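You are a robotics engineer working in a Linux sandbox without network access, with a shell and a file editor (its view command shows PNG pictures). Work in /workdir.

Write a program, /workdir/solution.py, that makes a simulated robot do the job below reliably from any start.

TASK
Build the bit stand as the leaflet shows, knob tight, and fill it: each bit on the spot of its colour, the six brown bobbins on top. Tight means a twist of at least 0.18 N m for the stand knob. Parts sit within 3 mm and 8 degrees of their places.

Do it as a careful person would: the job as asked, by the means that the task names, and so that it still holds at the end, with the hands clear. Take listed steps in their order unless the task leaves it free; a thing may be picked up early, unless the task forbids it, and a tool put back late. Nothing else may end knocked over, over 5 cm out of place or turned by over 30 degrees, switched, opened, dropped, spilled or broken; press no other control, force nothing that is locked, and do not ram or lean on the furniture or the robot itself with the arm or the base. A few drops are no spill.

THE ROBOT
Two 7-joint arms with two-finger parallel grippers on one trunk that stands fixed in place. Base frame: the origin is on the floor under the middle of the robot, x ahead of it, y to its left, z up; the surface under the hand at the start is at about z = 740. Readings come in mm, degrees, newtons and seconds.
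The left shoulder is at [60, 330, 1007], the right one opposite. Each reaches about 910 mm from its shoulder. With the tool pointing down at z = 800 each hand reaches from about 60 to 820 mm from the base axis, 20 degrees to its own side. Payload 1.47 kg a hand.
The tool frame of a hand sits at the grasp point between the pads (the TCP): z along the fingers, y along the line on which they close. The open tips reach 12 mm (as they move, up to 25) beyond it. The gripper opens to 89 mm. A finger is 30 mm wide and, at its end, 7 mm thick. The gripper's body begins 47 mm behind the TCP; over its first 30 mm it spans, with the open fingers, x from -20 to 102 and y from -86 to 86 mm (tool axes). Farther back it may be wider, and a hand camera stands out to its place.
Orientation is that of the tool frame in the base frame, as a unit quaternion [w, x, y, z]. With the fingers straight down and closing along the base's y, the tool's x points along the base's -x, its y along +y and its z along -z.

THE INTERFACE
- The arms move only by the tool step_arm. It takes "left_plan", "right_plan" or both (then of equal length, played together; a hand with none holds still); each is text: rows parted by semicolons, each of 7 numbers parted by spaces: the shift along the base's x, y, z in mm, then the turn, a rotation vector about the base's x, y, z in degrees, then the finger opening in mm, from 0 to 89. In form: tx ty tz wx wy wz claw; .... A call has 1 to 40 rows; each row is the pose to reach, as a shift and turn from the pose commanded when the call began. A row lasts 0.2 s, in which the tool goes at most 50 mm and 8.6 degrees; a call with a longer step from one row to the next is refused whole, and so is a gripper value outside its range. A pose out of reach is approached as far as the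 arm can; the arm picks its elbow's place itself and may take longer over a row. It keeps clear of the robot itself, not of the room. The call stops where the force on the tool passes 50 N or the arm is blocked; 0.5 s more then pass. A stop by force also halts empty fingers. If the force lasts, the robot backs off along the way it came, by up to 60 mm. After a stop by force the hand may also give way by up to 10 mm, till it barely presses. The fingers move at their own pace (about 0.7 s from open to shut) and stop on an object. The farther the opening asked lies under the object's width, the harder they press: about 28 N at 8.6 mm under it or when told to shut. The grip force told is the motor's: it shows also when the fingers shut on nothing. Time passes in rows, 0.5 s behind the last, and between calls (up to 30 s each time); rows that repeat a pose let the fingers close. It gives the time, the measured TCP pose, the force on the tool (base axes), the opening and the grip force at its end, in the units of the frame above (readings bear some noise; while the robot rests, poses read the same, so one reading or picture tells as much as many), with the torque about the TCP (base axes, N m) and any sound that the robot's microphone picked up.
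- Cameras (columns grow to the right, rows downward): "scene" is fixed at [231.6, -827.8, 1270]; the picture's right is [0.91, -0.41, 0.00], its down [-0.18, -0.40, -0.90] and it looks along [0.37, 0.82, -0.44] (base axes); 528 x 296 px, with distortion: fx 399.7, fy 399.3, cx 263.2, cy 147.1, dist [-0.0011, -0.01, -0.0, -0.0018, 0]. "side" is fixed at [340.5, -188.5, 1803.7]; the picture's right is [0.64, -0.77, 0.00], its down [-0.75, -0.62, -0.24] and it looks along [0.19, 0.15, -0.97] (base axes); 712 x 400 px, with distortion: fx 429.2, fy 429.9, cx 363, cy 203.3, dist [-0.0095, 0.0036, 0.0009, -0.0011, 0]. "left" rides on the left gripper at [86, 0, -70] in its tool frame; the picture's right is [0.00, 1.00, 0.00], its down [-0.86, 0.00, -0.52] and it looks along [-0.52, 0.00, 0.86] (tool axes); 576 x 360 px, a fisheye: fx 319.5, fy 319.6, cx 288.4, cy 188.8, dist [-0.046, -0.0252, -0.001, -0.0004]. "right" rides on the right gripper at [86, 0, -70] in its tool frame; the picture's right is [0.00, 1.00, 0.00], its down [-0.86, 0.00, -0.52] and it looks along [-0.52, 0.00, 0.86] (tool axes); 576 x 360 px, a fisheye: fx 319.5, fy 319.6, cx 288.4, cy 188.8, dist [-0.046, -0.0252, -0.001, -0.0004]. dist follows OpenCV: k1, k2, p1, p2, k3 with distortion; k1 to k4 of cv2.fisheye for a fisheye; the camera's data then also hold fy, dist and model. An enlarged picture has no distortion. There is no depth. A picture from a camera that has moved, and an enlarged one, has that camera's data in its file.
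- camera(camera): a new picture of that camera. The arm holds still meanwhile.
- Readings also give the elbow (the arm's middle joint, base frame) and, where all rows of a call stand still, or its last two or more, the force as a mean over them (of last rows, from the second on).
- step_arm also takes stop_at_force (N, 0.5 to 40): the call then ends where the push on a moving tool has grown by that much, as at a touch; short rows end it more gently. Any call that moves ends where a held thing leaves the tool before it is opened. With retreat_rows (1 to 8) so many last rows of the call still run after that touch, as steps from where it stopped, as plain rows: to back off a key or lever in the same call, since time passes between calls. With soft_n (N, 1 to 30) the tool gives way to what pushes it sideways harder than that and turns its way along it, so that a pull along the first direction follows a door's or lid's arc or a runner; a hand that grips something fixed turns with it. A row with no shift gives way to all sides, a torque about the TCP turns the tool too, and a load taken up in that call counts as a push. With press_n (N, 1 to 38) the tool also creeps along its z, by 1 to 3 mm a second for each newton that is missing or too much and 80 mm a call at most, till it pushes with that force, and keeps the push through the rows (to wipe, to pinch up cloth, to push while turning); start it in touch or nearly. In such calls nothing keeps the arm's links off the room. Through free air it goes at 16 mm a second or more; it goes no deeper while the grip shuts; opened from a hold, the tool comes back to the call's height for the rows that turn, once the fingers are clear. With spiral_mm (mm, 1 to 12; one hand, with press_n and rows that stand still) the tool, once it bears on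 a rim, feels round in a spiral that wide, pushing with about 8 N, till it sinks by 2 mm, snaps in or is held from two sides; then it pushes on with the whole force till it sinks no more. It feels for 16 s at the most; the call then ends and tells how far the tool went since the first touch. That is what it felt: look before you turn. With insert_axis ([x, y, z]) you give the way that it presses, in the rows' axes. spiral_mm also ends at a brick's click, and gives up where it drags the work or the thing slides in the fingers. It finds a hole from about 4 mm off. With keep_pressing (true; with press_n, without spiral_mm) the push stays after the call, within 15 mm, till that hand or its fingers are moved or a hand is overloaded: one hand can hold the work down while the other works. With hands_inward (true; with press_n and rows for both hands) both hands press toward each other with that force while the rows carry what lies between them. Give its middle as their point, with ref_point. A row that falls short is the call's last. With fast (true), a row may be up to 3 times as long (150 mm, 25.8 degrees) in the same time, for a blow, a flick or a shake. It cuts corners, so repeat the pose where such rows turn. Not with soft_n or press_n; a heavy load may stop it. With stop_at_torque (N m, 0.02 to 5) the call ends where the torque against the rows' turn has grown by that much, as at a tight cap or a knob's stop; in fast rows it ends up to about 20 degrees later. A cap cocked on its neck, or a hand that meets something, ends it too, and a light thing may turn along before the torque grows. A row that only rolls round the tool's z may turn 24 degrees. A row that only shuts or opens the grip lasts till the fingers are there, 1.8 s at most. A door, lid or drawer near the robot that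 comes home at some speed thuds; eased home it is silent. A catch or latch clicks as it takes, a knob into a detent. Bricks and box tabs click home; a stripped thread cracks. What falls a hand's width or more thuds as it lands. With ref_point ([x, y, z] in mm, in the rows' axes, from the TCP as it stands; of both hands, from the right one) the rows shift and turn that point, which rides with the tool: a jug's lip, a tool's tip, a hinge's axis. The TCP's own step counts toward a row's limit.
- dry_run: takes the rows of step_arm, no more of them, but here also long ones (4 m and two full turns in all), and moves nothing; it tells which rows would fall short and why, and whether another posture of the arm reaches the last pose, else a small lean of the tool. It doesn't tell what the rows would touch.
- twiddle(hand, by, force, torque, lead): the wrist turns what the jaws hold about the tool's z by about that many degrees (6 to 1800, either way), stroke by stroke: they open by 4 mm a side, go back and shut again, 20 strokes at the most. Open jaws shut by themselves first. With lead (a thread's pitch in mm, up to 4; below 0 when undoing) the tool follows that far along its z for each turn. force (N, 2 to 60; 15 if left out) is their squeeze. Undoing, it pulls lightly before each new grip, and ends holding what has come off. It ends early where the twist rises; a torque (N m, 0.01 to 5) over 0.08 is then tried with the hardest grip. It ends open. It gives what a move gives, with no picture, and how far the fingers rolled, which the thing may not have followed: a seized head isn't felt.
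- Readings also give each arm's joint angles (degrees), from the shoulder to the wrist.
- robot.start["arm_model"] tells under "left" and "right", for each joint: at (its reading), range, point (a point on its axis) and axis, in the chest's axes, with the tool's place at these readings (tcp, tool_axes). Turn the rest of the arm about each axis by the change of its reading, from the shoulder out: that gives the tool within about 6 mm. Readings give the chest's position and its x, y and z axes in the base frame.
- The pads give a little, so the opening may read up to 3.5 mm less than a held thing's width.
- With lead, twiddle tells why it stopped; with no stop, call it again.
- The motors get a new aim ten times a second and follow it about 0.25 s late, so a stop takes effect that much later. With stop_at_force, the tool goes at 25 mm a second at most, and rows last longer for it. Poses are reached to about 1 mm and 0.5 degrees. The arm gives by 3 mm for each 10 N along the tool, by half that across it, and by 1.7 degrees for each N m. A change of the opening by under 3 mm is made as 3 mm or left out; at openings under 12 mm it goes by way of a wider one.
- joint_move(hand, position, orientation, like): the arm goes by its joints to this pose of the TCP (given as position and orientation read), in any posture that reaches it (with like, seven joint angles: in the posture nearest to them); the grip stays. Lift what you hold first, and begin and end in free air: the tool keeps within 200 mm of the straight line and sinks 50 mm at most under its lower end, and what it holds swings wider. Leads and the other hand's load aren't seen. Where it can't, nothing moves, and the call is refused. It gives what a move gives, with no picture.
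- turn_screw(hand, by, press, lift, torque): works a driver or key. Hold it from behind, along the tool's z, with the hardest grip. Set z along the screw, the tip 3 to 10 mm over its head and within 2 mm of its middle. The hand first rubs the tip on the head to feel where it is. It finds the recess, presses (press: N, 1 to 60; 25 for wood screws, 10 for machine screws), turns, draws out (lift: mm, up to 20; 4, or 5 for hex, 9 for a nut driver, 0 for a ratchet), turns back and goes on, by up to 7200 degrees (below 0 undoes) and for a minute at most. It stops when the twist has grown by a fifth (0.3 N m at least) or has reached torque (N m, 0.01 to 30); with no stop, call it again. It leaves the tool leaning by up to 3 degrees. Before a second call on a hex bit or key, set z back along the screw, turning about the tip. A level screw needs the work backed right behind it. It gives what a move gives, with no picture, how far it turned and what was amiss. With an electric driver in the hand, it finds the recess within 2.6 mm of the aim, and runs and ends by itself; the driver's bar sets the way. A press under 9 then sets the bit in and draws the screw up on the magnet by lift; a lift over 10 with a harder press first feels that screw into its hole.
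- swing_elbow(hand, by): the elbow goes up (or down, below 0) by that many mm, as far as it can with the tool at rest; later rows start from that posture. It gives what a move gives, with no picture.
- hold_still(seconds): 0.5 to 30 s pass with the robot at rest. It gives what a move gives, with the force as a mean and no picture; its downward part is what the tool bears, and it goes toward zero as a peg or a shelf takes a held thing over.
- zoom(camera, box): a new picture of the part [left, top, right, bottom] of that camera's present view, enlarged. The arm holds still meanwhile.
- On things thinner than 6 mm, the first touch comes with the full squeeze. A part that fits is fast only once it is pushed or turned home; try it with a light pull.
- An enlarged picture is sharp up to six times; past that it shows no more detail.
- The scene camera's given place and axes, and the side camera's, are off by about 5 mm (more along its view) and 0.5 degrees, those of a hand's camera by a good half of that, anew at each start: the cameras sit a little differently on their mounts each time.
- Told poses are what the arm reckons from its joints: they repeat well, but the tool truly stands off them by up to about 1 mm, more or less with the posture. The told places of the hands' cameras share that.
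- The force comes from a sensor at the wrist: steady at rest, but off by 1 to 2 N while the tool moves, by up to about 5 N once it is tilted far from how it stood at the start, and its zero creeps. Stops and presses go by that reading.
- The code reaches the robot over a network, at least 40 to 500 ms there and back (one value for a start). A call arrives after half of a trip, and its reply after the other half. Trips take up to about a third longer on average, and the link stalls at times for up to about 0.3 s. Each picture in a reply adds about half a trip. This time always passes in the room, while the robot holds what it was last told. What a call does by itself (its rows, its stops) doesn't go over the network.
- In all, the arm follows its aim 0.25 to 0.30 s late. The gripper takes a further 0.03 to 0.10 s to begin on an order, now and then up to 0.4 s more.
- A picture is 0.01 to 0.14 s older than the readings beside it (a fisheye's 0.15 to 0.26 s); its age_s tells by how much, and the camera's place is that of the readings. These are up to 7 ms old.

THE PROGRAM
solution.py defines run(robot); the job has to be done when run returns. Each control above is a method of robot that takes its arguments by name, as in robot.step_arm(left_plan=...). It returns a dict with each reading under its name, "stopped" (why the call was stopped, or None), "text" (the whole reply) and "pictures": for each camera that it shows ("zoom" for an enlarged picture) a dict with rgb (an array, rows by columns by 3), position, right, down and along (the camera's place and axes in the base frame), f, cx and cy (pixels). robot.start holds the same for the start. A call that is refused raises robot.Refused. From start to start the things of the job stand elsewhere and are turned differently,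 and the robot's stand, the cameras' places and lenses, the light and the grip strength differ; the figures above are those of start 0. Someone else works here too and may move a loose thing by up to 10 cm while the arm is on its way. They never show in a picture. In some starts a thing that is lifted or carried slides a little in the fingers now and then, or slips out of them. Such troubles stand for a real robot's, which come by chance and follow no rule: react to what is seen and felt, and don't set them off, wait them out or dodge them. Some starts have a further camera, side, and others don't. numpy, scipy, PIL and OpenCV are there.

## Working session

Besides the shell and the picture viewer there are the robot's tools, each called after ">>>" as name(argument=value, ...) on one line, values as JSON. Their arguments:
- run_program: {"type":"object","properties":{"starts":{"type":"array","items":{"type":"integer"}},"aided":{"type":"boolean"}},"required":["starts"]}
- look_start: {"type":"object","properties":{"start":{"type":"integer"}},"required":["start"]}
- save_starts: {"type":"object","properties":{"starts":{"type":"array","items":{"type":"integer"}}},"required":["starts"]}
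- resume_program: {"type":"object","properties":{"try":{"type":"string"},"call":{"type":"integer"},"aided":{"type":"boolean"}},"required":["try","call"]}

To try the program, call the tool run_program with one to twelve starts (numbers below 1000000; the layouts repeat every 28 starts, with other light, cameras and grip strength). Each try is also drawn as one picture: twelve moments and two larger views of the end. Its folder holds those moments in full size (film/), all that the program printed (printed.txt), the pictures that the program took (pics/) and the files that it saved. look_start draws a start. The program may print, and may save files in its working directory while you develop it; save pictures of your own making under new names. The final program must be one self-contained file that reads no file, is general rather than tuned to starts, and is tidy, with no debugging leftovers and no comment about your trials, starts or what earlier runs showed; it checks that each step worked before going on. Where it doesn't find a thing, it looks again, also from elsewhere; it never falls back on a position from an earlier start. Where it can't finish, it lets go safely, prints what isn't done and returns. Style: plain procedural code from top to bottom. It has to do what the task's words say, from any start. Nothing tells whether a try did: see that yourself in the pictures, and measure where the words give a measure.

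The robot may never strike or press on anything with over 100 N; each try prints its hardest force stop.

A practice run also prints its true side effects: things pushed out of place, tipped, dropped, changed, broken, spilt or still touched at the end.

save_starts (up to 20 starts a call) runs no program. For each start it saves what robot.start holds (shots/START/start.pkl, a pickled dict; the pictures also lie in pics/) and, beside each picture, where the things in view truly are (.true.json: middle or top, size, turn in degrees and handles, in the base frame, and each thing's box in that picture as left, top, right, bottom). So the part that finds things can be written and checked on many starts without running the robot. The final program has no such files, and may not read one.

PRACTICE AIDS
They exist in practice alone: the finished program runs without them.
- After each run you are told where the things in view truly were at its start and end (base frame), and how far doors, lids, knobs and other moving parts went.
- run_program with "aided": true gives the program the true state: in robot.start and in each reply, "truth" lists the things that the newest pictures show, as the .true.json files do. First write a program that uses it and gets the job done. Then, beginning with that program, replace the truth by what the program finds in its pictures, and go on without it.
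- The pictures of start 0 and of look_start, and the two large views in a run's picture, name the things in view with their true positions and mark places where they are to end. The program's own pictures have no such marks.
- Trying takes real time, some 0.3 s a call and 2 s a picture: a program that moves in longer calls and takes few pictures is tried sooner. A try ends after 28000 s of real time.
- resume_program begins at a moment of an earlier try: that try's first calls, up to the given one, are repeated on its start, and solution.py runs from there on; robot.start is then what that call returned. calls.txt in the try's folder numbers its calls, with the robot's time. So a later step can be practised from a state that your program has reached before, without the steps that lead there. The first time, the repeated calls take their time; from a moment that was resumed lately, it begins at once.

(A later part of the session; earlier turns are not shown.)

```bash
cd /workdir; cat src/a_head.py src/b_arm.py src/c_eye.py
```

```text
"""Builds the bit stand and fills it. Lengths are in mm, angles in degrees, poses are (position, rotation matrix)."""
from types import SimpleNamespace as Record

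import cv2
import numpy as np
from scipy.optimize import least_squares
from scipy.spatial.transform import Rotation

cv2.setNumThreads(1)

HANDS = ("left", "right")
UP = np.array([0.0, 0.0, 1.0])
TABLE = 740.0
CRUISE = 975.0  # height of the TCP for long moves
WRIST = 247.0  # its distance from the middle of the wrist

rig = Record()  # the robot, its latest readings and its calibration
world = Record()  # what is known about the things on the table


class Setback(Exception):
    """A step did not work out; its caller looks again and repeats it."""


class Surprise(Setback):
    """The stand, or something else in the hand's way, is not where it was thought to be."""


# ---------------------------------------------------------------- geometry

def length(v):
    return np.linalg.norm(v, axis=-1)


def unit(v):
    v = np.asarray(v, float)
    return v / np.maximum(length(v), 1e-9)[..., None]


def turn(vector):
    return Rotation.from_rotvec(np.array(vector, float), degrees=True).as_matrix()


def turn_between(old, new):
    return Rotation.from_matrix(new @ np.swapaxes(old, -1, -2)).as_rotvec(degrees=True)


def spin(angle):
    return turn(np.multiply.outer(angle, UP))


def heading(angle):
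    return spin(angle)[..., 0]


def azimuth(v):
    return np.degrees(np.arctan2(v[..., 1], v[..., 0]))


def wrap(angle, period=360.0):
    return (angle + period / 2) % period - period / 2


def flat(v):
    return np.asarray(v, float) * [1, 1, 0]


def at_height(point, z):
    return flat(point) + z * UP


def frame(z, x=(1, 0.12, 0.05)):
    """The rotation with this z axis whose x axis is nearest to x."""
    z = unit(z)
    x = unit(x - z * np.sum(z * x, -1, keepdims=True))
    return np.stack([x, np.cross(z, x), z], -1)


def ring(radius, z, centre=(0, 0), count=32):
    return radius * heading(np.arange(count) * 360 / count) + [centre[0], centre[1], z]


def solid(profile, centre=(0, 0), count=32):
    """Points on a convex turned body; the profile lists (height, radius)."""
    return np.vstack([ring(radius, z, centre, count) for z, radius in profile])


def changed(record, **fields):
    return Record(**{**vars(record), **fields})


def placed(thing, points):
    """Points of a thing's own frame in the frame that its pose is given in."""
    return points @ thing.R.T + thing.p


def within(p, R, thing):
    """The thing with its pose given in the frame (p, R)."""
    return changed(thing, p=(thing.p - p) @ R, R=R.T @ thing.R)


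def out_of(p, R, thing):
    return changed(thing, p=p + R @ thing.p, R=R @ thing.R)


def grid(*axes):
    return np.stack(np.meshgrid(*axes, indexing="ij"), -1)


# ---------------------------------------------------------------- arms

def connect(robot):
    start = robot.start
    rig.robot, rig.readings, rig.grip, rig.busy = robot, dict(start), None, None
    rig.claw = {hand: min(start[hand + "_grip_width"], 89) for hand in HANDS}
    rig.lens = {hand: start["pictures"].get(hand) or robot.camera(camera=hand)["pictures"][hand] for hand in HANDS}
    rig.offset = {hand: np.zeros(6) for hand in HANDS}
    rig.wood = {hand: np.array([0.14, -0.25]) for hand in HANDS}
    rig.arm = {}
    chest, chest_axes = np.array(start["chest position"]), np.array(start["chest axes"])
    for hand in HANDS:
        model = start["arm_model"][hand]
        rig.arm[hand] = Record(
            at=np.array(model["at"]), range=np.array(model["range"]), points=chest + model["point"] @ chest_axes,
            axes=unit(model["axis"] @ chest_axes), tcp=chest + model["tcp"] @ chest_axes,
            tool=(model["tool_axes"] @ chest_axes).T)


def shoulder(hand):
    return rig.arm[hand].points[0]


def side_of(hand):
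    return 1 if hand == "left" else -1


def other(hand):
    return "left" if hand == "right" else "right"


def pose(hand):
    w, x, y, z = rig.readings[hand + "_orientation"]
    return np.array(rig.readings[hand + "_position"], float), Rotation.from_quat([x, y, z, w]).as_matrix()


def opening(hand):
    return rig.readings[hand + "_grip_width"]


def forward(hand, joints):
    """For rows of joint angles: the tool's poses, and a point and an axis for every joint."""
    arm = rig.arm[hand]
    turns = turn(((joints - arm.at)[..., None] * arm.axes).reshape(-1, 3)).reshape(-1, 7, 3, 3)
    R, shift = np.tile(np.eye(3), (len(joints), 1, 1)), 0
    points, axes = [], []
    for i in range(7):
        points.append(R @ arm.points[i] + shift)
        axes.append(R @ arm.axes[i])
        R = R @ turns[:, i]
        shift = points[i] - R @ arm.points[i]
    return R @ arm.tcp + shift, R @ arm.tool, np.stack(points, 1), np.stack(axes, 1)


def postures(hand, p, R):
    """Elbow-up joint angles for rows of tool poses, and how many degrees each leaves to spare (below 0: out of reach)."""
    arm = rig.arm[hand]
    p, R = np.reshape(p, (-1, 3)), np.reshape(R, (-1, 3, 3))
    joints = np.tile([0.0, 15, 0, 100, 0, 55, 0], (len(p), 1))
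    joints[:, 0] = arm.axes[0, 2] * azimuth(p - WRIST * R[:, :, 2] - shoulder(hand))
    stiffness = np.array([0, 0, 0.3, 0, 0.1, 0])
    for i in range(32):
        tcp, tool, points, axes = forward(hand, joints)
        miss = np.hstack([(p - tcp) / 300, np.cross(tool[:, :, 2], R[:, :, 2])])
        swing = np.cross(tool[:, None, :, 2], np.cross(axes, tool[:, None, :, 2]))
        J = np.concatenate([np.cross(axes, tcp[:, None] - points) / 300, swing], 2)[:, :6]
        JJ = J @ J.transpose(0, 2, 1)
        pull = -np.radians(joints[:, :6]) * stiffness * (i < 24)
        wish = J @ miss[..., None] + 1e-3 * pull[..., None]
        change = np.degrees(np.linalg.solve(JJ + 1e-3 * np.eye(6), wish)[..., 0])
        joints[:, :6] += change * np.minimum(1, 20 / (np.abs(change).max(1, keepdims=True) + 1e-9))
    tcp, tool, points, axes = forward(hand, joints)
    joints[:, 6] = np.sum(turn_between(tool, R) * axes[:, 6], 1)
    spare = np.minimum(joints - arm.range[:, 0], arm.range[:, 1] - joints).min(1)
    elbow = (points[:, 3] - shoulder(hand)) * [1, side_of(hand), 1]
    behind = np.where(elbow[:, 0] < 30, 32 - elbow[:, 1], 99)  # the elbow stays off what is behind and beside the shoulder
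    across = np.minimum(length(flat(points[:, 5] - shoulder(other(hand)))) - 300, side_of(hand) * points[:, 5, 1] + 260) / 3
    spare = np.min([spare, joints[:, 3] - 27, behind, across], 0)
    missed = (length(p - tcp) > 1) | (np.sum(tool[:, :, 2] * R[:, :, 2], 1) < 0.9999)
    return joints, np.where(missed, -99, spare)


def command(name, **arguments):
    try:
        reply = getattr(rig.robot, name)(**arguments)
    except rig.robot.Refused as refusal:
        raise Setback(f"{name} was refused: {refusal}")
    rig.readings.update(reply)
    return reply


def play(hand, rows, **options):
    """Plays rows of (shift, turn) at the present opening; tells why the call stopped, if it did."""
    plan = "; ".join(" ".join(f"{v:.3f}" for v in [*row, rig.claw[hand]]) for row in rows)
    stopped = command("step_arm", **{hand + "_plan": plan}, **options)["stopped"]
    if stopped and "left the tool" in stopped:
        raise Setback("the part slipped out of the fingers")
    return stopped


def arrive(hand, p, stopped):
    if stopped or length(pose(hand)[0] - p) > 6:
        raise Surprise(f"the {hand} hand did not get where it was sent")


def rows_to(hand, p, R=None, stride=40.0):
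    p0, R0 = pose(hand)
    whole = np.r_[p - p0, np.zeros(3) if R is None else turn_between(R0, R)]
    count = int(np.clip(np.ceil(max(length(whole[:3]) / stride, length(whole[3:]) / 8)), 1, 40))
    return np.outer(np.arange(1, count + 1) / count, whole)


def glide(hand, p, R=None, **options):
    """Moves the tool along a straight line; goes on once if it falls short, as it does after a push."""
    stopped = play(hand, rows_to(hand, p, R), **options)
    if not stopped and length(pose(hand)[0] - p) > 2.5:
        stopped = play(hand, rows_to(hand, p, R), **options)
    arrive(hand, p, stopped)


def nudge(hand, shift, **options):
    glide(hand, pose(hand)[0] + shift, **options)


def feel_down(hand, depth, force=3, stride=None, **options):
    """Lowers the tool till it touches; tells how far it went."""
    before = pose(hand)[0]
    play(hand, rows_to(hand, before - depth * UP, stride=stride or max(2, depth / 12)), stop_at_force=force, **options)
    return (before - pose(hand)[0])[2]


def set_claw(hand, width):
    rig.claw[hand] = float(np.clip(width, 0, 89))
    play(hand, np.zeros((3, 6)))


def swing(hand, goal, p=None, R=None, splits=3):
    """Goes to a posture by the joints. Where the tool would sag or stray on the way, goes by a raised halfway posture."""
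    path = np.linspace(rig.readings[hand + "_joint angles"], goal, 11)
    tcps, tools = forward(hand, path)[:2]
    strays = tcps - np.linspace(tcps[0], tcps[-1], 11)
    if splits == 0 or (strays[:, 2].min() > -30 and length(strays).max() < 150):
        x, y, z, w = Rotation.from_matrix(tools[-1] if R is None else R).as_quat().tolist()
        position = (tcps[-1] if p is None else p).tolist()
        try:
            stopped = command("joint_move", hand=hand, position=position, orientation=[w, x, y, z], like=goal.tolist())["stopped"]
        except Setback:
            if splits == 0:
                raise
        else:
            if stopped:
                raise Setback(f"the {hand} arm was stopped on its way")
            return
    halfways = path[5] + np.outer(np.arange(-20, 21), [0, 0.6, 0, 0.8, 0, 0, 0])
    swing(hand, halfways[np.abs(forward(hand, halfways)[0][:, 2] - tcps[[0, -1], 2].mean() - 15).argmin()], splits=splits - 1)
    swing(hand, goal, p, R, splits - 1)


def joint_move(hand, p, R):
    joints, spare = postures(hand, p, R)
    if spare[0] < 3:
        raise Setback(f"a pose is out of the {hand} arm's reach")
    swing(hand, joints[0], p, R)


def above(hand, p, R, share=1.0):
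    """The point at this share of the way from a pose up to cruising height, which bends inward where the arm would be stretched."""
    lift = np.maximum(CRUISE - p[..., 2:], 0) * UP
    reach = p + lift - WRIST * R[..., 2] - shoulder(hand)
    return p + share * lift - share ** 2 * np.clip(length(reach) - 700, 0, 0.4 * length(lift))[..., None] * unit(flat(reach))


def climb(hand, p, R, shares, **options):
    """Follows the way up from a pose, or down to it."""
    points = np.array([above(hand, p, R, share) for share in shares])
    arrive(hand, points[-1], play(hand, np.c_[points - pose(hand)[0], 0 * points], **options))


def rise(hand):
    if pose(hand)[0][2] < CRUISE - 15:
        climb(hand, *pose(hand), np.linspace(0, 1, 7)[1:])


def park(hand):
    """Takes the hand to its side of the table, from where its camera overlooks the stand."""
    p, inward = np.array([450, 495 * side_of(hand), 1015]), unit([0.3, -side_of(hand), 0])
    if length(pose(hand)[0] - p) > 20:
        rise(hand)
        joint_move(hand, p, frame(0.5 * inward - UP, -inward))


def travel(hand, p, R):
    """Goes up, over and carefully down to a pose, with the other arm out of the way unless it is at work."""
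    if rig.busy != other(hand):
        park(other(hand))
    rise(hand)
    joint_move(hand, above(hand, p, R), R)
    if p[2] < CRUISE - 1:
        climb(hand, p, R, np.linspace(1, 0, 7)[1:], stop_at_force=5)


# ---------------------------------------------------------------- hand cameras

CAMERA_AT = np.array([86.3, 0.0, -69.8])
CAMERA_AXES = frame([-0.517, 0, 0.856], [0, 1, 0])


def camera_pose(eye, target, outward):
    """The tool pose that puts the camera at eye, looking at target, with the fingers on the side opposite to outward."""
    along = unit(target - eye)
    R = frame(along, np.cross(along, outward)) @ CAMERA_AXES.T
    return eye - R @ CAMERA_AT, R


def look(hand, target, span, wait=0.6):
    """An enlarged picture that shows about span mm around the target."""
    if wait:
        command("hold_still", seconds=wait)
    p, R = pose(hand)
    lens = rig.lens[hand]
    x, y, z = ray = (R.T @ (target - p) - CAMERA_AT - rig.offset[hand][:3]) @ CAMERA_AXES
    angle = np.arctan2(np.hypot(x, y), z)
    radius = lens["f"] * angle * (1 + lens["dist"][0] * angle ** 2 + lens["dist"][1] * angle ** 4)
    half = int(np.clip(lens["f"] * np.arctan(span / 2 / length(ray)), 40, 170))
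    height, width = lens["rgb"].shape[:2]
    middle = np.clip([lens["cx"], lens["cy"]] + radius * unit([x, y]), half, [width - half, height - half])
    u, v = (int(c) for c in middle)
    picture = command("zoom", camera=hand, box=[u - half, v - half, u + half, v + half])["pictures"]["zoom"]
    return view_of(picture, hand)


def view_of(picture, hand):
    image = np.log(cv2.GaussianBlur(picture["rgb"].astype(np.float32), (0, 0), 0.9) + 12)
    tool = frame(picture["along"], np.array(picture["right"])) @ CAMERA_AXES.T
    view = mounted(Record(hand=hand, image=image, level=np.median(image[::8, ::8].mean(2)), f=picture["f"], tool=tool,
                          centre=np.array([picture["cx"], picture["cy"]]), tcp=picture["position"] - tool @ CAMERA_AT))
    clear = np.ones(image.shape[:2], np.uint8)
    for points, _ in finger_shape(opening(hand)):
        finger = np.vstack([points, points + [0, 10 * np.sign(points[0, 1]), -30]])
        cv2.fillConvexPoly(clear, cv2.convexHull(project(view, view.tcp + finger @ tool.T).astype(np.int32)), 0)
    view.clear = cv2.erode(clear, np.ones((5, 5)))
    return view


def mounted(view, offset=None):
    """The view from a camera that sits off its told place by a shift and a turn in the tool's axes."""
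    offset = rig.offset[view.hand] if offset is None else offset
    return changed(view, eye=view.tcp + view.tool @ (CAMERA_AT + offset[:3]), axes=(view.tool @ turn(offset[3:]) @ CAMERA_AXES).T)


def project(view, points):
    c = (points - view.eye) @ view.axes.T
    return c[..., :2] / np.maximum(c[..., 2:], 1) * view.f + view.centre


def inside(view, pixels, margin=3):
    """Whether pixels lie in the picture and clear of the fingers."""
    nearest = np.clip(pixels, margin, np.array(view.clear.shape[::-1]) - 1 - margin)
    return (nearest == pixels).all(-1) & (view.clear[nearest[..., 1].astype(int), nearest[..., 0].astype(int)] > 0)


def sample(image, pixels):
    pixels = pixels.astype(np.float32)
    return cv2.remap(image, pixels[..., 0], pixels[..., 1], cv2.INTER_LINEAR, borderMode=cv2.BORDER_REPLICATE)


# ---------------------------------------------------------------- fitting a shape's outline to pictures
# A shape is a list of convex parts (points, rank). A part of rank above 0 hides the outlines of parts of no higher rank.

def hull(view, points):
    pixels = project(view, points)
    order = cv2.convexHull(pixels.astype(np.float32), returnPoints=False)[:, 0]
    order = np.append(order, order[0])
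    sides = np.diff(pixels[order], axis=0)
    return Record(points=points[order], pixels=pixels[order], sides=length(sides) + 1e-9, normals=unit(sides[:, ::-1] * [1, -1]),
                  low=pixels.min(0), high=pixels.max(0))


def covers(part, pixels):
    return (pixels @ part.normals.T - np.sum(part.pixels[:-1] * part.normals, 1)).max(1) < 1.5


def outline(view, shape, p, R, screens=()):
    """Points along a shape's visible outline, denser where it bends, and its normals in the picture. Screens stand before it."""
    parts = [(hull(view, points @ R.T + p), rank) for points, rank in shape]
    blocks = parts + [(hull(view, points), np.inf) for points in screens]
    found_points, found_normals = [], []
    for part, rank in parts:
        bends = length(np.roll(part.normals, 1, 0) - np.roll(part.normals, -1, 0))
        weights = part.sides + bends * part.sides.sum() / 30
        ends = np.cumsum(weights)
        along = np.arange(1, ends[-1], max(3, ends[-1] / 300))
        k = np.searchsorted(ends, along)
        share = ((ends[k] - along) / weights[k])[:, None]
        points = part.points[k] * share + part.points[k + 1] * (1 - share)
        pixels = project(view, points)
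        keep = inside(view, pixels)
        for block, block_rank in blocks:
            if block is not part and block_rank >= max(rank, 1) and (block.low < part.high).all() and (block.high > part.low).all():
                keep &= ~covers(block, pixels)
        found_points.append(points[keep])
        found_normals.append(part.normals[k][keep])
    return np.vstack(found_points), np.vstack(found_normals)


def edge_profiles(view, points, normals, reach):
    """How clear (0 to 1) an edge along the outline is, at every half pixel across it."""
    steps = np.arange(-reach - 1, reach + 1.01, 0.5)
    line = project(view, points)[:, None] + steps[None, :, None] * normals[:, None]
    tangents = (normals[:, ::-1] * [1, -1])[:, None]
    before, here, after = (sample(view.image, line + k * tangents) for k in (-1.5, 0, 1.5))
    mean = (before + here + after) / 3
    strength = np.maximum(length(mean[:, 4:] - mean[:, :-4]) / 2 - 0.7 * length(after - before)[:, 2:-2] / 3, 0)
    return strength / (strength + 0.04)


def outline_motion(view, points, normals, pivot):
    """The pixels that outline points move along their normals for each mm of shift and degree of turn."""
    c = (points - view.eye) @ view.axes.T
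    gain = np.c_[normals, -np.sum(normals * c[:, :2], 1) / c[:, 2]] * (view.f / c[:, 2:]) @ view.axes
    return np.c_[gain, np.radians(np.cross(points - pivot, gain))]


def profile_at(profiles, offsets):
    rows, width = profiles.shape
    columns = np.clip(np.rint(offsets * 2 + (width - 1) / 2).astype(np.int32), 0, width - 1)
    return profiles.ravel()[columns + np.arange(rows) * width]


def nearest_edges(profiles, offsets):
    rows, width = np.arange(len(profiles)), profiles.shape[1]
    steps = (np.arange(width) - (width - 1) / 2) / 2
    k = np.clip((profiles * np.exp(-0.5 * ((steps - offsets[:, None]) / 1.5) ** 2)).argmax(1), 2, width - 3)
    for _ in range(2):
        left, here, right = profiles[rows, k - 1], profiles[rows, k], profiles[rows, k + 1]
        k = np.clip(k + (right > here) - (left > np.maximum(here, right)), 2, width - 3)
    left, here, right = profiles[rows, k - 2], profiles[rows, k], profiles[rows, k + 2]
    return steps[k] + np.clip(0.5 * (left - right) / np.minimum(left - 2 * here + right, -1e-4), -0.5, 0.5), here


def freedom(shifts=(0, 0, 0), turns=(0, 0, 0), axes=np.eye(3)):
    """The ways in which a fit may change a pose, each by its likely amount, along and about the given axes."""
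    return np.array([np.r_[axes[:, i] * s, 0, 0, 0] for i, s in enumerate(shifts) if s]
                    + [np.r_[0, 0, 0, axes[:, i] * a] for i, a in enumerate(turns) if a])


def fit(views, shape, p, R, ways, screens=(), scales=(1, 0.3, 0.1)):
    """The pose near (p, R) in which the shape's outline lies best on edges in all views, and how well it does (0 to 1)."""
    chance = np.random.default_rng(0)
    total, score = np.zeros(len(ways)), 0.0
    for scale in scales:
        traces = [(view, *outline(view, shape, p, R, screens)) for view in views]
        if sum(len(points) for _, points, _ in traces) < 20:
            return p, R, 0.0
        motion = np.vstack([outline_motion(*trace, p) for trace in traces]) @ ways.T
        reach = int(np.clip(2.5 * scale * length(motion).max() + 3, 5, 80))
        profiles = np.vstack([edge_profiles(*trace, reach) for trace in traces if len(trace[1])])
        some = slice(None, None, max(1, len(motion) // 250))
        change, spread = np.zeros(len(ways)), np.eye(len(ways)) * scale ** 2
        blur = scale * np.sqrt(np.mean(length(motion) ** 2))
        while blur > 0.7:
            blurred = cv2.GaussianBlur(profiles[some], (0, 0), sigmaX=max(0.6 * blur, 1), sigmaY=0.01)
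            trials = np.vstack([change, chance.multivariate_normal(change, spread, 500)])
            merit = profile_at(blurred, trials @ motion[some].T).mean(1) - 0.003 * length(trials + total) ** 2
            best = trials[np.argsort(-merit)[:25]]
            change, spread, blur = best[:5].mean(0), 0.6 * np.cov(best.T) + 0.25 * spread, 0.62 * blur
        for _ in range(3):
            edges, clarity = nearest_edges(profiles, motion @ change)
            weight = clarity ** 2 / (1 + ((edges - motion @ change) / 0.7) ** 2)
            change = np.linalg.solve(motion.T @ (weight[:, None] * motion) + np.eye(len(ways)), motion.T @ (weight * edges) - total)
        total += change
        p, R = p + change @ ways[:, :3], turn(change @ ways[:, 3:]) @ R
        score = float(profile_at(profiles, motion @ change).mean())
    return p, R, score
```

```bash
cd /workdir; cat src/d_models.py src/e_scene.py
```

```text
# ---------------------------------------------------------------- shapes of the parts and of the hand
# Every part is a turned body. Its frame sits on its axis at its waist, with z upward as assembled.

SHANK = 1.45  # radius
HEADS = {  # (height above the shank's tip, radius)
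    "grey": [(32, 11), (39, 11), (41, 3)],
    "green": [(30, 5.4), (42, 9.7)],
    "blue": [(36.1 + 7.9 * np.sin(a), 7.9 * np.cos(a)) for a in np.radians(np.arange(-75, 91, 15))],
    "orange": [(28, 6.5), (38, 6.5), (41.5, 5.9), (44.5, 4.5), (48, 1.3)],
    "pink": [(30, 8), (42, 8), (42.7, 3)],
    "purple": [(32, 9.5), (34, 11), (39, 11), (41, 9.5)],
    "red": [(31, 10.1), (42, 10.1)],
    "yellow": [(33, 11.1), (41, 11.1)],
    "black": [(27.1, 6), (42.3, 6), (47.1, 2.8)],
    "white": [(28, 7), (36, 7), (48, 1.4)],
    "brown": [(29.1, 6.5), (42, 6.5)],
}
LOWER_BITS = ("grey", "green", "blue", "orange", "pink", "purple", "red", "yellow", "black", "white")  # the leaflet's order
SPOTS = ("white", "black", "yellow", "red", "purple", "pink", "orange", "blue", "green", "grey")  # anticlockwise from above
BASE_RADIUS, BASE_THICKNESS, ROD_HEIGHT, THREAD_PITCH = 90.0, 21.3, 98.5, 1.5
SOCKET_HEIGHT, SOCKET_FLOOR = 12.3, -0.5  # above the wood
MAT_THICKNESS, RACK_THICKNESS = 9.0, 4.0
BASE_SOCKETS = ring(66, 0, count=10)
TIER_SOCKETS = ring(34.3, 11, count=6)
SEATS = {"spacer": 0.0, "tier": 30.3, "knob": 87.7}  # heights above the base's top

SHANK_PROFILE = [(0, 0.65), (0.4, 1.15), (1.2, SHANK)]
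PROFILES = {colour: [SHANK_PROFILE + [(head[0][0], SHANK)], head] for colour, head in HEADS.items()}
PROFILES["spacer"] = [[(0, 14.5), (0.5, 15), (29.5, 15), (30, 14.5)]]
PROFILES["tier"] = [[(0, 45), (11, 45)], [(11, 10.9), (57.7, 10.9)]]
PROFILES["knob"] = [[(0, 11.2), (18.3, 11.2)], [(18.3, 15.1), (28, 15.1), (33.5, 9)]]
FACES = {  # circles on the end faces: (the way they face, height, radius)
    "spacer": [(1, 30, 14.5), (1, 30, 5.2), (-1, 0, 14.5), (-1, 0, 5.2)],
    "tier": [(1, 57.7, 10.9), (1, 57.7, 5)],
    "knob": [(1, 33.5, 9), (-1, 0, 11.2), (-1, 0, 4.2)],
}
WAIST = {"grey": 35.5, "green": 40.5, "blue": 36.1, "orange": 34, "pink": 36, "purple": 36.5, "red": 36.5, "yellow": 37,
         "black": 34.7, "white": 32.5, "brown": 35.5, "spacer": 15, "tier": 46, "knob": 23}  # height at which a part is gripped
PROFILES = {kind: [np.array(profile) - [WAIST[kind], 0] for profile in profiles] for kind, profiles in PROFILES.items()}
SHADES = {"grey": (-0.6, 0.25), "white": (0.25, 2), "black": (-3, -0.55), "brown": (-1.2, 0.5), "spacer": (-3, 0.1), "knob": (-3, 0.1)}
TINTS = {"grey": (-0.17, 0.24), "green": (-0.6, -0.12), "blue": (-0.51, 0.62), "orange": (0.36, -0.37), "pink": (0.26, 0.33),
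         "purple": (0.17, 0.76), "red": (0.7, 0.1), "yellow": (0.01, -0.79), "black": (-0.17, 0.26), "white": (-0.15, 0.19),
         "brown": (0.22, -0.09), "spacer": (0.16, 0.03), "knob": (0.16, 0.03)}  # log red and blue over green, against the base's wood


def socket_shape(foot):
    top = foot[2] + SOCKET_HEIGHT
    return [(solid([(foot[2], 4.9), (top - 0.5, 4.9), (top, 4.4)], foot, 20), 2), (ring(3.05, top, foot, 20), 3)]


def sockets_shape(feet):
    return [part for foot in feet for part in socket_shape(foot)]


def slab(size, z):
    return grid([-size[0] / 2, size[0] / 2], [-size[1] / 2, size[1] / 2], [z]).reshape(-1, 3)


SHAPES = {kind: [(solid(profile), rank + 1) for rank, profile in enumerate(profiles)] for kind, profiles in PROFILES.items()}
SHAPES["tier"] += sockets_shape(TIER_SOCKETS - WAIST["tier"] * UP)
BASE_SHAPE = [(ring(14.4, 0, foot), 0) for foot in BASE_SOCKETS] + sockets_shape(BASE_SOCKETS)
ROD_SHAPE = [(solid([(0, 4), (ROD_HEIGHT - 1, 4), (ROD_HEIGHT, 3)]), 3)]
MAT_SIZE, LEAFLET_SIZE, LEAFLET_LEAN = (310, 761), (297, 420), 20
RACKS = [((88, 204), grid([-26.8, 26.8], np.arange(-2, 3) * 42.3, [0]).reshape(-1, 3)),  # size, posts
         ((82, 115), grid([-24.7, 24.7], np.arange(-1, 2) * 42.4, [0]).reshape(-1, 3))]


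def finger_drop(width):
    """How much less far the fingers reach at this opening than when nearly shut."""
    return 54.9 - np.sqrt(55 ** 2 - (width / 2 - 9) ** 2)


def finger_shape(width):
    shape = []
    for half, inner, outer, back, front, corner in ((15, 0, 2, -13.5, 23.5, 3), (16, 2, 7, -15.5, 25, 4)):
        arc = corner * heading(np.arange(0, 91, 22.5))[:, :2]
        quarter = arc + [half - corner, (front - back) / 2 - corner]
        rim = np.vstack([quarter * signs for signs in ((1, 1), (1, -1), (-1, 1), (-1, -1))])
        rim[:, 1] += (front + back) / 2 - finger_drop(width)
        for side in (-1, 1):
            faces = [np.insert(rim, 1, side * (width / 2 + y), 1) for y in (inner, outer)]
            shape.append((np.vstack(faces), 2 if inner == 0 else 1))
    return shape


# ---------------------------------------------------------------- finding the mat, the racks, the leaflet and the base

CELL = 1.5  # of the map of the table
MAP = grid(310 + CELL * np.arange(400), -600 + CELL * np.arange(800), [0])[:, :, 0]
OVERHEAD = Record(eye=1e4 * UP, axes=np.diag([1.0, -1, -1]), f=1e4, centre=np.array([500, 500]), clear=np.ones((1000, 1000)))


def chroma(colour):
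    return colour[..., [0, 2]] - colour[..., [1]]


def tint(view, colour):
    return chroma(colour) - rig.wood[view.hand]


def colours_at(views, points):
    """The tints seen at these points, from all views that show them."""
    return np.vstack([tint(view, sample(view.image, project(view, points[None])))[0, inside(view, project(view, points))]
                      for view in views])


def edge_field(image, blur):
    """Per pixel, the direction across the edge there as a complex number of twice its angle, of size 0 to 1."""
    slope = (cv2.Sobel(image, -1, 1, 0) + 1j * cv2.Sobel(image, -1, 0, 1)) / 8
    field = np.sum(slope ** 2, -1) / (np.sum(np.abs(slope) ** 2, -1) + 0.025 ** 2)
    return cv2.GaussianBlur(np.dstack([field.real, field.imag]).astype(np.float32), (0, 0), blur)


def table_map(views, z, measure):
    """The mean over the views of a measure of their pictures, laid flat on the map at this height."""
    total, count = 0, 1e-6
    for view in views:
        pixels = project(view, MAP + z * UP)
        shown = inside(view, pixels, 8)[..., None]
        total, count = total + shown * measure(view, sample(cv2.blur(view.image, (3, 3)), pixels)), count + shown
    return total / count


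def match_flat(views, shape, z, angles, allowed=True):
    """The place and turn at which the shape, seen from above at this height, lies best on edges."""
    field = np.fft.fft2(table_map(views, z, lambda view, image: edge_field(image, 1.2)) @ [1, 1j])
    points, normals = outline(OVERHEAD, shape, np.zeros(3), np.eye(3))
    across = normals @ [1j, -1]
    best = (-1, None, None)
    for angle in angles:
        cells = np.rint(points @ spin(angle).T / CELL).astype(int)
        pattern = np.zeros(field.shape, np.complex64)
        np.add.at(pattern, (cells[:, 0], cells[:, 1]), (across * np.exp(-1j * np.radians(angle))) ** 2 / len(points))
        score = np.fft.ifft2(field * np.fft.fft2(pattern).conj()).real * allowed
        if score.max() > best[0]:
            best = (score.max(), MAP[np.unravel_index(score.argmax(), score.shape)] + z * UP, spin(angle))
    return best[1:]


def showing(views, points):
    return [view for view in views if inside(view, project(view, np.atleast_2d(points))).any()]


def showing_whole(views, point, radius):
    return [view for view in views if inside(view, project(view, point + ring(radius, 0, count=12))).all()]


def find_base(views, z, leeway):
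    """Finds the base by its rim and spots, with its top near this height; their colours tell how it is turned."""
    p, R = match_flat(views, BASE_SHAPE[:10] + [(ring(BASE_RADIUS, -1, count=90), 0)], z, range(0, 36, 2))
    views = showing(views, p + BASE_SOCKETS)
    p, R, _ = fit(views, BASE_SHAPE, p, R, freedom((2, 2, leeway), (0, 0, 1.5)))
    seen = {i: colours_at(views, p + R @ foot + ring(11, 0)) for i, foot in enumerate(BASE_SOCKETS) if views}
    seen = {i: np.median(tints, 0) for i, tints in seen.items() if len(tints) > 8}
    if len(seen) < 6:
        raise Setback("the base is not in sight")
    R = R @ spin(36 * np.argmin([sum(length(seen[i] - TINTS[SPOTS[i - k]]) for i in seen) for k in range(10)]))
    screens = [body for job in world.jobs if job.done for body in bodies(out_of(p, R, job))]
    p, R, score = fit(views, BASE_SHAPE, p, R, freedom((0.5, 0.5, 0), (0, 0, 0.5)), screens, scales=(1, 0.3))
    if score < 0.35:
        raise Setback("the base is not in sight")
    world.base = Record(p=p, R=R)


def find_slab(views, size, posts, z, angles):
    shape = [(slab(size, 0), 0)]
    p, R = match_flat(views, shape, z, angles)
    p, R, _ = fit(views, shape + sockets_shape(posts), p, R, freedom((1.5, 1.5, 0), (0, 0, angles[1] - angles[0])))
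    return Record(p=p, R=R, size=size, posts=posts)


def find_leaflet(views):
    """The leaflet's foot is where the table beyond the mat turns paper white."""
    paper = table_map(views, world.table, lambda view, image: 1.0 * (tint(view, image) @ [-1, 1] > 0.17)[..., None])[..., 0] > 0.5
    beyond = (MAP - world.mat.p) @ world.mat.R[:, 0] > MAT_SIZE[0] / 2 + 4
    patch = cv2.morphologyEx((paper & beyond).astype(np.uint8), cv2.MORPH_OPEN, np.ones((3, 5)))
    columns = np.flatnonzero(patch.sum(0) > 4)
    foot = MAP[patch.argmax(0)[columns], columns]
    world.leaflet = None
    if len(foot) > 100:
        foot = foot[np.abs(foot[:, 0] - np.median(foot[:, 0])) < 15]
        windows = np.abs(foot[:, 1] - MAP[0, :, 1:2]) < LEAFLET_SIZE[1] / 2
        middle = MAP[0, windows.sum(1) == windows.sum(1).max(), 1].mean()
        along = np.median(foot[len(foot) // 2:] - foot[:(len(foot) + 1) // 2], 0)
        p, R = np.array([np.median(foot[:, 0]), middle, world.table]), spin(azimuth(along) - 90) @ turn([0, LEAFLET_LEAN - 90, 0])
        p, R, _ = fit(views, [(slab(LEAFLET_SIZE, 0) + [LEAFLET_SIZE[0] / 2, 0, 0], 0)], p, R, freedom((2, 6, 0), (0, 0, 0.5)))
        world.leaflet = Record(p=p, R=R)


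def find_furnishings(views):
    mat_top = world.base.p[2] - BASE_THICKNESS
    world.table = mat_top - MAT_THICKNESS
    world.mat = find_slab(views, MAT_SIZE, np.empty((0, 3)), mat_top, np.arange(-10, 10.1, 0.5))
    near = azimuth(world.mat.R[:, 0]) + np.arange(-12, 12.1, 1.5)
    world.racks = [find_slab(views, size, posts, mat_top + RACK_THICKNESS, near) for size, posts in RACKS]
    find_leaflet(views)


def ground(points):
    """The height of the table, mat, rack or base under each point."""
    height = np.full(np.shape(points)[:-1], world.table)
    for top in [world.mat] + world.racks:
        height = np.where((np.abs((points - top.p) @ top.R[:, :2]) < np.array(top.size) / 2).all(-1), top.p[2], height)
    return np.where(length(flat(points - world.base.p)) < BASE_RADIUS, world.base.p[2], height)


def behind_leaflet(points):
    if world.leaflet is None:
        return np.zeros(np.shape(points)[:-1], bool)
    local = (flat(points) - flat(world.leaflet.p)) @ world.leaflet.R
    return (local[..., 0] > 5) & (np.abs(local[..., 1]) < LEAFLET_SIZE[1] / 2 + 40)


# ---------------------------------------------------------------- finding the loose parts

AXES = np.vstack([UP * np.cos(np.radians(tilt)) + ring(np.sin(np.radians(tilt)), 0, count=count) for tilt, count in
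                  ((0, 1), (15, 12), (35, 24), (55, 45), (76, 72), (90, 72), (110, 72), (130, 45), (155, 18), (180, 1))])


def depth_below(kind, axis):
    """How far the part reaches below its waist when its axis points this way."""
    z, radius = np.vstack(PROFILES[kind]).T
    rise = np.asarray(axis)[..., 2:]
    return np.max(radius * np.sqrt(np.maximum(1 - rise ** 2, 0)) - z * rise, -1)


def girth(kind):
    return 2 * PROFILES[kind][-1][:, 1].max()


def along_ray(view, pixel, z):
    ray = np.append((pixel - view.centre) / view.f, 1) @ view.axes
    return view.eye + np.multiply.outer((z - view.eye[2]) / ray[2], ray)


def bodies(part):
    return [placed(part, points) for points, _ in SHAPES[part.kind]]


def likeness(view, kind, colours):
    """How well (0 to 1) colours of this view suit a kind of part."""
    spread = 0.15 if kind in SEATS else 0.08 + 0.1 * length(np.subtract(TINTS[kind], TINTS["grey"]))
    darkest, lightest = SHADES.get(kind, (-1.2, 0.7))
    light = colours.mean(-1) - view.level
    return np.exp(-0.5 * (length(tint(view, colours) - TINTS[kind]) / spread) ** 4) * (light > darkest) * (light < lightest)


def sheen(middle, one_side, other_side):
    """How much (0 to 1) the middle looks like a steel shank between its sides."""
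    brighter = np.maximum(middle[..., 2] - np.maximum(one_side[..., 2], other_side[..., 2]), 0)
    unlike = np.sqrt(np.maximum(np.sum((middle - one_side) * (middle - other_side), -1), 0))
    return np.maximum(brighter / (brighter + 0.08), 0.6 * unlike / (unlike + 0.15))


def peaks(values, size, least):
    rows, columns = np.nonzero((values == cv2.dilate(values, np.ones((size, size)))) & (values > least))
    return np.c_[columns, rows]


def hints(view):
    """Kinds and pixels of possible parts: patches of their colour, and the ends of bright thin lines."""
    scale = length(along_ray(view, view.centre, world.table + 15) - view.eye) / view.f
    small = cv2.resize(view.image, None, fx=scale, fy=scale, interpolation=cv2.INTER_AREA)
    likes = {kind: likeness(view, kind, small).astype(np.float32) for kind in TINTS}
    found = []
    for kind, like in likes.items():
        core = 8 if kind in SEATS else 3
        like = cv2.morphologyEx(like, cv2.MORPH_CLOSE, np.ones((1, 1) if kind == "grey" else (8, 8)))
        patch = cv2.GaussianBlur(like, (0, 0), core) - cv2.GaussianBlur(like, (0, 0), 3 * core + 3)
        found += [(kind, pixel) for pixel in peaks(patch, 11, 0.4)]
    ways = heading(np.arange(0, 180, 6))[:, :2]
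    lines = []
    for x, y in ways:
        sides = [cv2.warpAffine(small, np.array([[1, 0, k * y], [0, 1, -k * x]]), small.shape[1::-1], borderMode=cv2.BORDER_REPLICATE) for k in (-3, 3)]
        stroke = cv2.line(np.zeros((27, 27), np.float32), (round(13 - 12 * x), round(13 - 12 * y)), (round(13 + 12 * x), round(13 + 12 * y)), 1)
        lines.append(cv2.filter2D(sheen(small, *sides), -1, stroke / stroke.sum()))
    lines = np.array(lines)
    for column, row in peaks(lines.max(0), 13, 0.45):
        for side in (-1, 1):
            path = [column, row] + side * np.outer(np.arange(17, 25), ways[lines[:, row, column].argmax()])
            shares = {kind: sample(likes[kind], path[None]).mean() for kind in HEADS}
            found += [(kind, path.mean(0)) for kind, share in shares.items() if share > 0.5]
    return [(kind, (pixel + 0.5) / scale - 0.5) for kind, pixel in found]


def shank_sheen(view, kind, waists, axes):
    """For rows of poses of a bit, the mean sheen along its shank; a neutral 0.3 where that is out of sight."""
    heights = np.r_[-8, -4, np.linspace(3, HEADS[kind][0][0] - 2, 10)] - WAIST[kind]
    line = waists[:, None] + heights[:, None] * axes[:, None]
    across = np.cross(axes, unit(view.eye - waists))
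    pixels = [project(view, line + k * unit(across)[:, None]) for k in (0, -3, 3)]
    facing = np.sum(axes * unit(view.eye - waists), 1, keepdims=True)
    bare = (heights[-1] + 2 - heights) * length(across)[:, None] > facing * girth(kind) / 2
    marks = np.where(bare & inside(view, pixels[0]), sheen(*(sample(view.image, row) for row in pixels)), 0.3)
    return marks[:, 2:].mean(1) * (1 - 0.7 * marks[:, :2].min(1) ** 2)


def credit(view, kind, waists, axes):
    """For rows of poses, how well (0 to 1) the view bears them out: the part's colour just inside its rim, another outside."""
    z, radius = np.vstack(PROFILES[kind][kind in HEADS:]).T
    sight = frame(waists - view.eye)
    around = (sight @ ring(1, 0, count=16).T).transpose(0, 2, 1)
    rise = np.sum(around * axes[:, None], -1, keepdims=True)
    k = np.argmax(z * rise + radius * np.sqrt(np.maximum(1 - rise ** 2, 0)), -1)[..., None]
    rim = z[k] * axes[:, None] + radius[k] * unit(around - rise * axes[:, None])
    rim, around = (np.hstack([v, (v + np.roll(v, 1, 1)) / 2]) for v in (rim, around))
    pixels = [project(view, waists[:, None] + rim + step * around) for step in (-1.6, 1.6)]
    within, without = (sample(view.image, row) for row in pixels)
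    contrast = length(within - without)
    marks = (0.15 + 0.85 * likeness(view, kind, within)) * contrast / (contrast + 0.15) * (1 - 0.5 * likeness(view, kind, without) * (kind != "grey"))
    head = np.where(inside(view, pixels[1]), marks, 0.25).mean(1)
    return np.sqrt(head * (0.15 + 0.85 * shank_sheen(view, kind, waists, axes))) if kind in HEADS else head


def best_poses(views, kind, pixel):
    """Tries the ways in which a part near this pixel of the first view could rest; the likeliest one (of a knob: either way round)."""
    floor = ground(along_ray(views[0], pixel, world.table + 15))
    slant = np.abs(AXES[:, 2])
    odds = np.where((slant < (0.22 if kind in SEATS else 0.4)) | (slant == 1), 1, 0.8)
    waists, axes = along_ray(views[0], pixel, floor + depth_below(kind, AXES)) + 4 * flat(AXES) * (kind == "knob"), AXES
    for final in (False, True):
        score = np.mean([credit(view, kind, waists, axes) for view in views], 0) * odds
        if not final:
            chosen = np.r_[np.argsort(-score)[:10], 0, -1]
            shifts = np.vstack([0 * UP, ring(0.09 * girth(kind), 0, count=8), ring(0.2 * girth(kind), 0, count=14)])
            waists, axes, odds = (waists[chosen, None] + shifts).reshape(-1, 3), *(np.repeat(v[chosen], len(shifts), 0) for v in (axes, odds))
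    best = [np.argmax(score * (side * axes @ axes[score.argmax()] > 0)) for side in ((1, -1) if kind == "knob" else (1,))]
    return [Record(kind=kind, p=waists[i], R=frame(axes[i]), score=score[i]) for i in best]


def across_sight(view, part, shift, tilt, depth=0):
    """A part's freedom to shift across the line of sight, to tilt, and to shift along that line."""
    return np.vstack([freedom((shift, shift, depth), axes=frame(part.p - view.eye)),
                      freedom(turns=(tilt, tilt, tilt * (part.kind == "tier")), axes=part.R)])


def refit(views, part, ways, screens=(), shape=None):
    """The part's pose from these views, near the given one."""
    facing = unit(np.mean([view.eye for view in views], 0) - part.p) @ part.R[:, 2]
    faces = [(height, radius) for side, height, radius in FACES.get(part.kind, []) if side * facing > 0.4]
    rings = [(ring(radius, height - WAIST[part.kind]), 4 + i) for i, (height, radius) in enumerate(faces)]
    p, R, score = fit(views, (shape or SHAPES[part.kind]) + rings, part.p, part.R, ways, screens)
    return Record(kind=part.kind, p=p, R=R, score=score)


def same_place(one, another):
    """Whether two guesses claim the same head or the same shank."""
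    middles = [placed(part, PROFILES[part.kind][0][:, 0].mean() * UP) for part in (one, another)]
    reach = 0.35 * (girth(one.kind) + girth(another.kind))
    return length(flat(one.p - another.p)) < reach or (
        length(flat(middles[0] - middles[1])) < 14 and abs(np.cross(one.R[:, 2], another.R[:, 2])[2]) < 0.15
        and abs(np.cross(one.R[:, 2], middles[0] - middles[1])[2]) < 3 and one.R[:, 2] @ another.R[:, 2] < 0)


def find_tier(views):
    """The tier is found by the rim of its disc, anywhere off the base."""
    z = world.table + 18
    p, _ = match_flat(views, [(ring(45, 0, count=90), 0)], z, [0], length(flat(MAP - world.base.p)) > 110)
    views = showing(views, p)
    views = [view for view in views if view.hand == views[0].hand]
    if not views:
        return []
    guesses = [Record(kind="tier", p=p + (WAIST["tier"] - 11) * UP, R=spin(angle)) for angle in range(0, 60, 12)]
    tier = max((refit(views, guess, across_sight(views[0], guess, 4, 5, 3)) for guess in guesses), key=lambda guess: guess.score)
    tier = refit(views, tier, across_sight(views[0], tier, 3, 4, 2))
    return [changed(tier, score=tier.score + 0.15)]


def mean_credit(views, part):
    return np.mean([credit(view, part.kind, part.p[None], part.R[None, :, 2]) for view in views])


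def wholeness(views, part):
    """How well (0 to 1) the part's outline lies on edges all the way round."""
    traces = [(view, *outline(view, SHAPES[part.kind], part.p, part.R)) for view in views]
    clarity = np.concatenate([edge_profiles(*trace, 1).max(1) for trace in traces if len(trace[1])] or [[0]])
    return np.exp(np.log(clarity + 0.05).mean())


def certainty(views, part):
    """How sure (0 to 1) a fitted guess is. A grey head has the mat's colour, so it takes an unbroken outline to tell one."""
    looks = mean_credit(views, part)
    return min(wholeness(views, part), looks + 0.1) + 0.03 if part.kind == "grey" else np.sqrt(part.score * looks)


def detect(views, kinds):
    """The parts of these kinds that the views show, the surest first."""
    guesses = []
    for view in views:
        for kind, pixel in hints(view):
            point = along_ray(view, pixel, world.table + 15)
            if kind in kinds and inside(view, pixel, 8) and not behind_leaflet(point):
                seeing = [view] + [v for v in showing_whole(views, point, 18) if v is not view and v.hand == view.hand]
                guesses += [(guess, seeing) for guess in best_poses(seeing, kind, pixel)]
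    parts = find_tier(views) if "tier" in kinds and views else []
    for guess, seeing in sorted(guesses, key=lambda entry: -entry[0].score):
        if guess.score > 0.3 and not any(same_place(part, guess) and part.score > 0.65 and part.kind in HEADS for part in parts):
            part = refit(seeing, guess, across_sight(seeing[0], guess, 1.5, 6, 4 * (len(seeing) > 1)))
            parts.append(changed(part, score=certainty(seeing, part)))
    parts.sort(key=lambda part: -part.score)
    return [part for i, part in enumerate(parts) if part.score > 0.45 and not any(same_place(part, surer) for surer in parts[:i])]
```

```bash
cd /workdir; cat src/f_survey.py
```

```text
# ---------------------------------------------------------------- looking around

SURVEY = [(x, y) for xs, y in (((510, 730), -350), ((730, 510), -120), ((510, 730), 110), ((730, 510), 340)) for x in xs]
OUTSKIRTS = [(400, -500), (620, -540), (380, -260), (380, -40), (380, 200), (400, 440), (620, 520)]


def peer(hand, target, span, aside=0.0, back=0.0):
    """A picture of the target from above, or from as near to that as the arm gets."""
    outward = unit(flat(target - shoulder(hand)))
    eye = at_height(target, 1085) + aside * np.cross(UP, outward) - back * outward
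    choices = sorted(grid([0, 50, -50, 100, -100, 160, 230], [0, 60, -60, 120, -120]).reshape(-1, 2), key=length)
    p, R = map(np.array, zip(*[camera_pose(eye - retreat * outward, target, spin(roll) @ outward) for retreat, roll in choices]))
    p[:, 2] = np.maximum(p[:, 2], CRUISE)
    for i in np.flatnonzero(postures(hand, p, R)[1] > 12)[:1]:
        travel(hand, p[i], R[i])
        return look(hand, target, span)
    raise Setback("a place is out of sight")


def hand_for_view(point):
    """The hand that holds something; else the one on the side of this point, opened wide."""
    if rig.grip:
        return rig.grip.hand
    return open_wide("left" if point[1] > -10 else "right")


def open_wide(hand):
    if rig.claw[hand] < 80:
        rise(hand)
        set_claw(hand, 89)
    return hand


def overview(places, shift=(0, 0)):
    views = []
    for place in places:
        target = at_height(np.r_[np.add(place, shift), 0], TABLE + 10)
        try:
            views.append(peer(hand_for_view(target), target, 285))
        except Setback as setback:
            print("skipping a view:", setback)
    return views


def stereo(target, span):
    hand = hand_for_view(target)
    return [peer(hand, target, span, aside + world.chance.normal(0, 25 * world.doubt), 25) for aside in (-70, 70)]


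def calibrate_on_fingers(hand):
    """Finds how the camera sits from its pictures of the fingers; gives (view, points on the fingers, their pixels)."""
    peer(hand, np.array([520, 0.7 * shoulder(hand)[1], TABLE]), 100)
    marks = []
    for width in (24, 60):
        set_claw(hand, width)
        view = look(hand, placed(Record(p=pose(hand)[0], R=pose(hand)[1]), 8 * UP), width + 45)
        view.clear[:] = 1
        shape, p, R = finger_shape(opening(hand)), view.tcp, view.tool
        if not marks:
            p, R, _ = fit([view], shape, p, R, freedom((4, 4, 4), axes=R))
        p, R, score = fit([view], shape, p, R, freedom((1, 1, 1), (0.4, 0.4, 0.4), R))
        if score < 0.25:
            raise Setback(f"the {hand} camera does not show its fingers")
        points = grid([-15, 15], [-width / 2, width / 2], [-10, 22]).reshape(-1, 3)
        marks.append((view, view.tcp + points @ view.tool.T, project(view, p + points @ R.T)))
        if len(marks) == 1:
            rig.offset[hand] = np.r_[(view.eye - p) @ R - CAMERA_AT, turn_between(CAMERA_AXES, R.T @ view.axes.T)]
    return marks


def calibrate_on_base(hand, finger_marks):
    """Refines how the camera sits with pictures of the base at three rolls of the wrist, and learns the wood's colour."""
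    base, marks = world.base, []
    R = frame(0.4 * unit(flat(base.p - shoulder(hand))) - UP, UP)
    open_wide(hand)
    for roll in (0, 110, -110):
        travel(hand, base.p - 225 * R[:, 2], R @ spin(roll))
        view = look(hand, base.p, 180)
        seen, turned, score = fit([view], BASE_SHAPE, base.p, base.R, freedom((2.5, 2.5, 2.5), (0.3, 0.3, 0.7)))
        if score < 0.4:
            raise Setback("the base is not where it was")
        marks.append((view, project(view, seen + BASE_SOCKETS @ turned.T)))

    def misses(x):
        sockets = base.p + x[6:9] + BASE_SOCKETS @ (base.R @ spin(x[9])).T
        return np.concatenate([(project(mounted(view, x[:6]), sockets) - pixels).ravel() for view, pixels in marks]
                              + [0.5 * (project(mounted(view, x[:6]), points) - pixels).ravel() for view, points, pixels in finger_marks])
    solution = least_squares(misses, np.r_[rig.offset[hand], np.zeros(4)])
    if np.sqrt(np.mean(solution.fun ** 2)) > 1.5:
        raise Setback(f"the {hand} camera's pictures do not agree")
    rig.offset[hand] = solution.x[:6]
    rig.wood[hand] = rig.wood[hand] + np.median(colours_at([mounted(view) for view, _ in marks], base.p + ring(35, 0)), 0)
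    return base.p[2] + solution.x[8]


def get_bearings():
    """Calibrates both hand cameras and maps the table."""
    finger_marks = {hand: calibrate_on_fingers(hand) for hand in HANDS}
    views = overview(SURVEY, world.chance.normal(0, 40 * world.doubt, 2))
    find_base(views, TABLE + MAT_THICKNESS + BASE_THICKNESS, 3)
    top = np.mean([calibrate_on_base(hand, finger_marks[hand]) for hand in reversed(HANDS)])
    views = [mounted(view) for view in views]
    find_base(views, top, 0.3)
    find_furnishings(views)
    take_stock(views)


def job_of(kind):
    return next(job for job in world.jobs if job.kind == kind)


def seat_of(job):
    """The job's part as it is to sit on the stand, with its pose in the frame of the robot."""
    return out_of(world.base.p, world.base.R, job)


def fitted():
    return [seat_of(job) for job in world.jobs if job.done]


def turn_tier(R):
    """Notes how the tier is turned on the base; the bobbins' seats turn with it."""
    change = spin(wrap(azimuth(R[:, 0]) - azimuth(seat_of(job_of("tier")).R[:, 0]), 60))
    for job in world.jobs:
        if job.kind in ("tier", "brown"):
            job.p, job.R = change @ job.p, change @ job.R


def find_stand():
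    """Finds the base anew around its last place, or else anywhere on the table."""
    top = world.base.p[2]
    try:
        views = stereo(world.base.p, 320)
        find_base(views, top, 0)
    except Setback:
        views = overview(SURVEY, world.chance.normal(0, 30, 2))
        find_base(views, top, 0)
    if job_of("tier").done:
        above_it = [body for part in fitted() if part.step > job_of("tier").step for body in bodies(part)]
        tier = refit(views, seat_of(job_of("tier")), freedom((0.5, 0.5, 0.5), (0, 0, 10)), above_it)
        if tier.score > 0.45:
            turn_tier(tier.R)
    world.stand_known = True


def take_stock(views):
    """Replaces what was known of the loose parts in these views by what they show; trusts a guess less where it has failed before."""
    wanted, spots = {job.kind for job in world.jobs if not job.done}, placed(world.base, BASE_SOCKETS + 5 * UP)
    seen = [part for part in detect(views, wanted) if length(part.p - spots).min() > 9
            and not any(same_place(part, done) for done in fitted() if done.kind == part.kind)]
    for part in seen:
        z, radius = np.vstack(PROFILES[part.kind]).T
        core = placed(part, np.outer(z, UP))
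        gap = np.min(core[:, 2] - radius * length(flat(part.R[:, 2])) - ground(core))
        part.p = part.p - UP * gap * (-7 < gap < 2.5)
        part.trust = part.score - 0.04 * sum(kind == part.kind and length(flat(part.p - p)) < 10 for kind, p in world.misses)
    unseen = [part for part in world.parts if not showing_whole(views, part.p, 25) and not any(same_place(part, new) for new in seen)]
    world.parts = sorted(seen + unseen, key=lambda part: -part.trust)
    return sorted(seen, key=lambda part: -part.trust)


def loose_parts():
    """The surest guesses, as many of each kind as are neither fitted nor held."""
    left = [job.kind for job in world.jobs if not job.done]
    counts = {kind: left.count(kind) - bool(rig.grip and rig.grip.kind == kind) for kind in left}
    return [part for kind, count in counts.items() for part in [part for part in world.parts if part.kind == kind][:count]]


def forget(part):
    world.parts = [known for known in world.parts if known is not part]


def locate(kind):
    """Finds a loose part of this kind and measures its pose; searches ever wider if it is not where it was."""
    searches, tries = [(SURVEY, 40), (OUTSKIRTS, 20)], 0
    while True:
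        guess = next((part for part in loose_parts() if part.kind == kind and (part.trust > 0.55 or len(searches) < 2)), None)
        if guess and tries < 4 and (world.last_seen is None or length(flat(guess.p - world.last_seen)) < 50):
            world.last_seen, tries = None, tries + 1
            for part in take_stock(stereo(guess.p - 10 * flat(guess.R[:, 2]), 150)):
                if part.kind == kind and part.score > 0.55 and length(flat(part.p - guess.p)) < 40:
                    return part
            forget(guess)
            world.misses.append((kind, guess.p))
            if guess.trust > 0.58:
                world.last_seen = guess.p
        elif world.last_seen is not None:
            around, world.last_seen = world.last_seen, None
            take_stock(stereo(at_height(around, world.table), 290))
        elif searches:
            (places, scatter), tries = searches.pop(0), 0
            take_stock(overview(places, world.chance.normal(0, scatter, 2)))
        else:
            raise Setback(f"no loose {kind} part is in sight")
```

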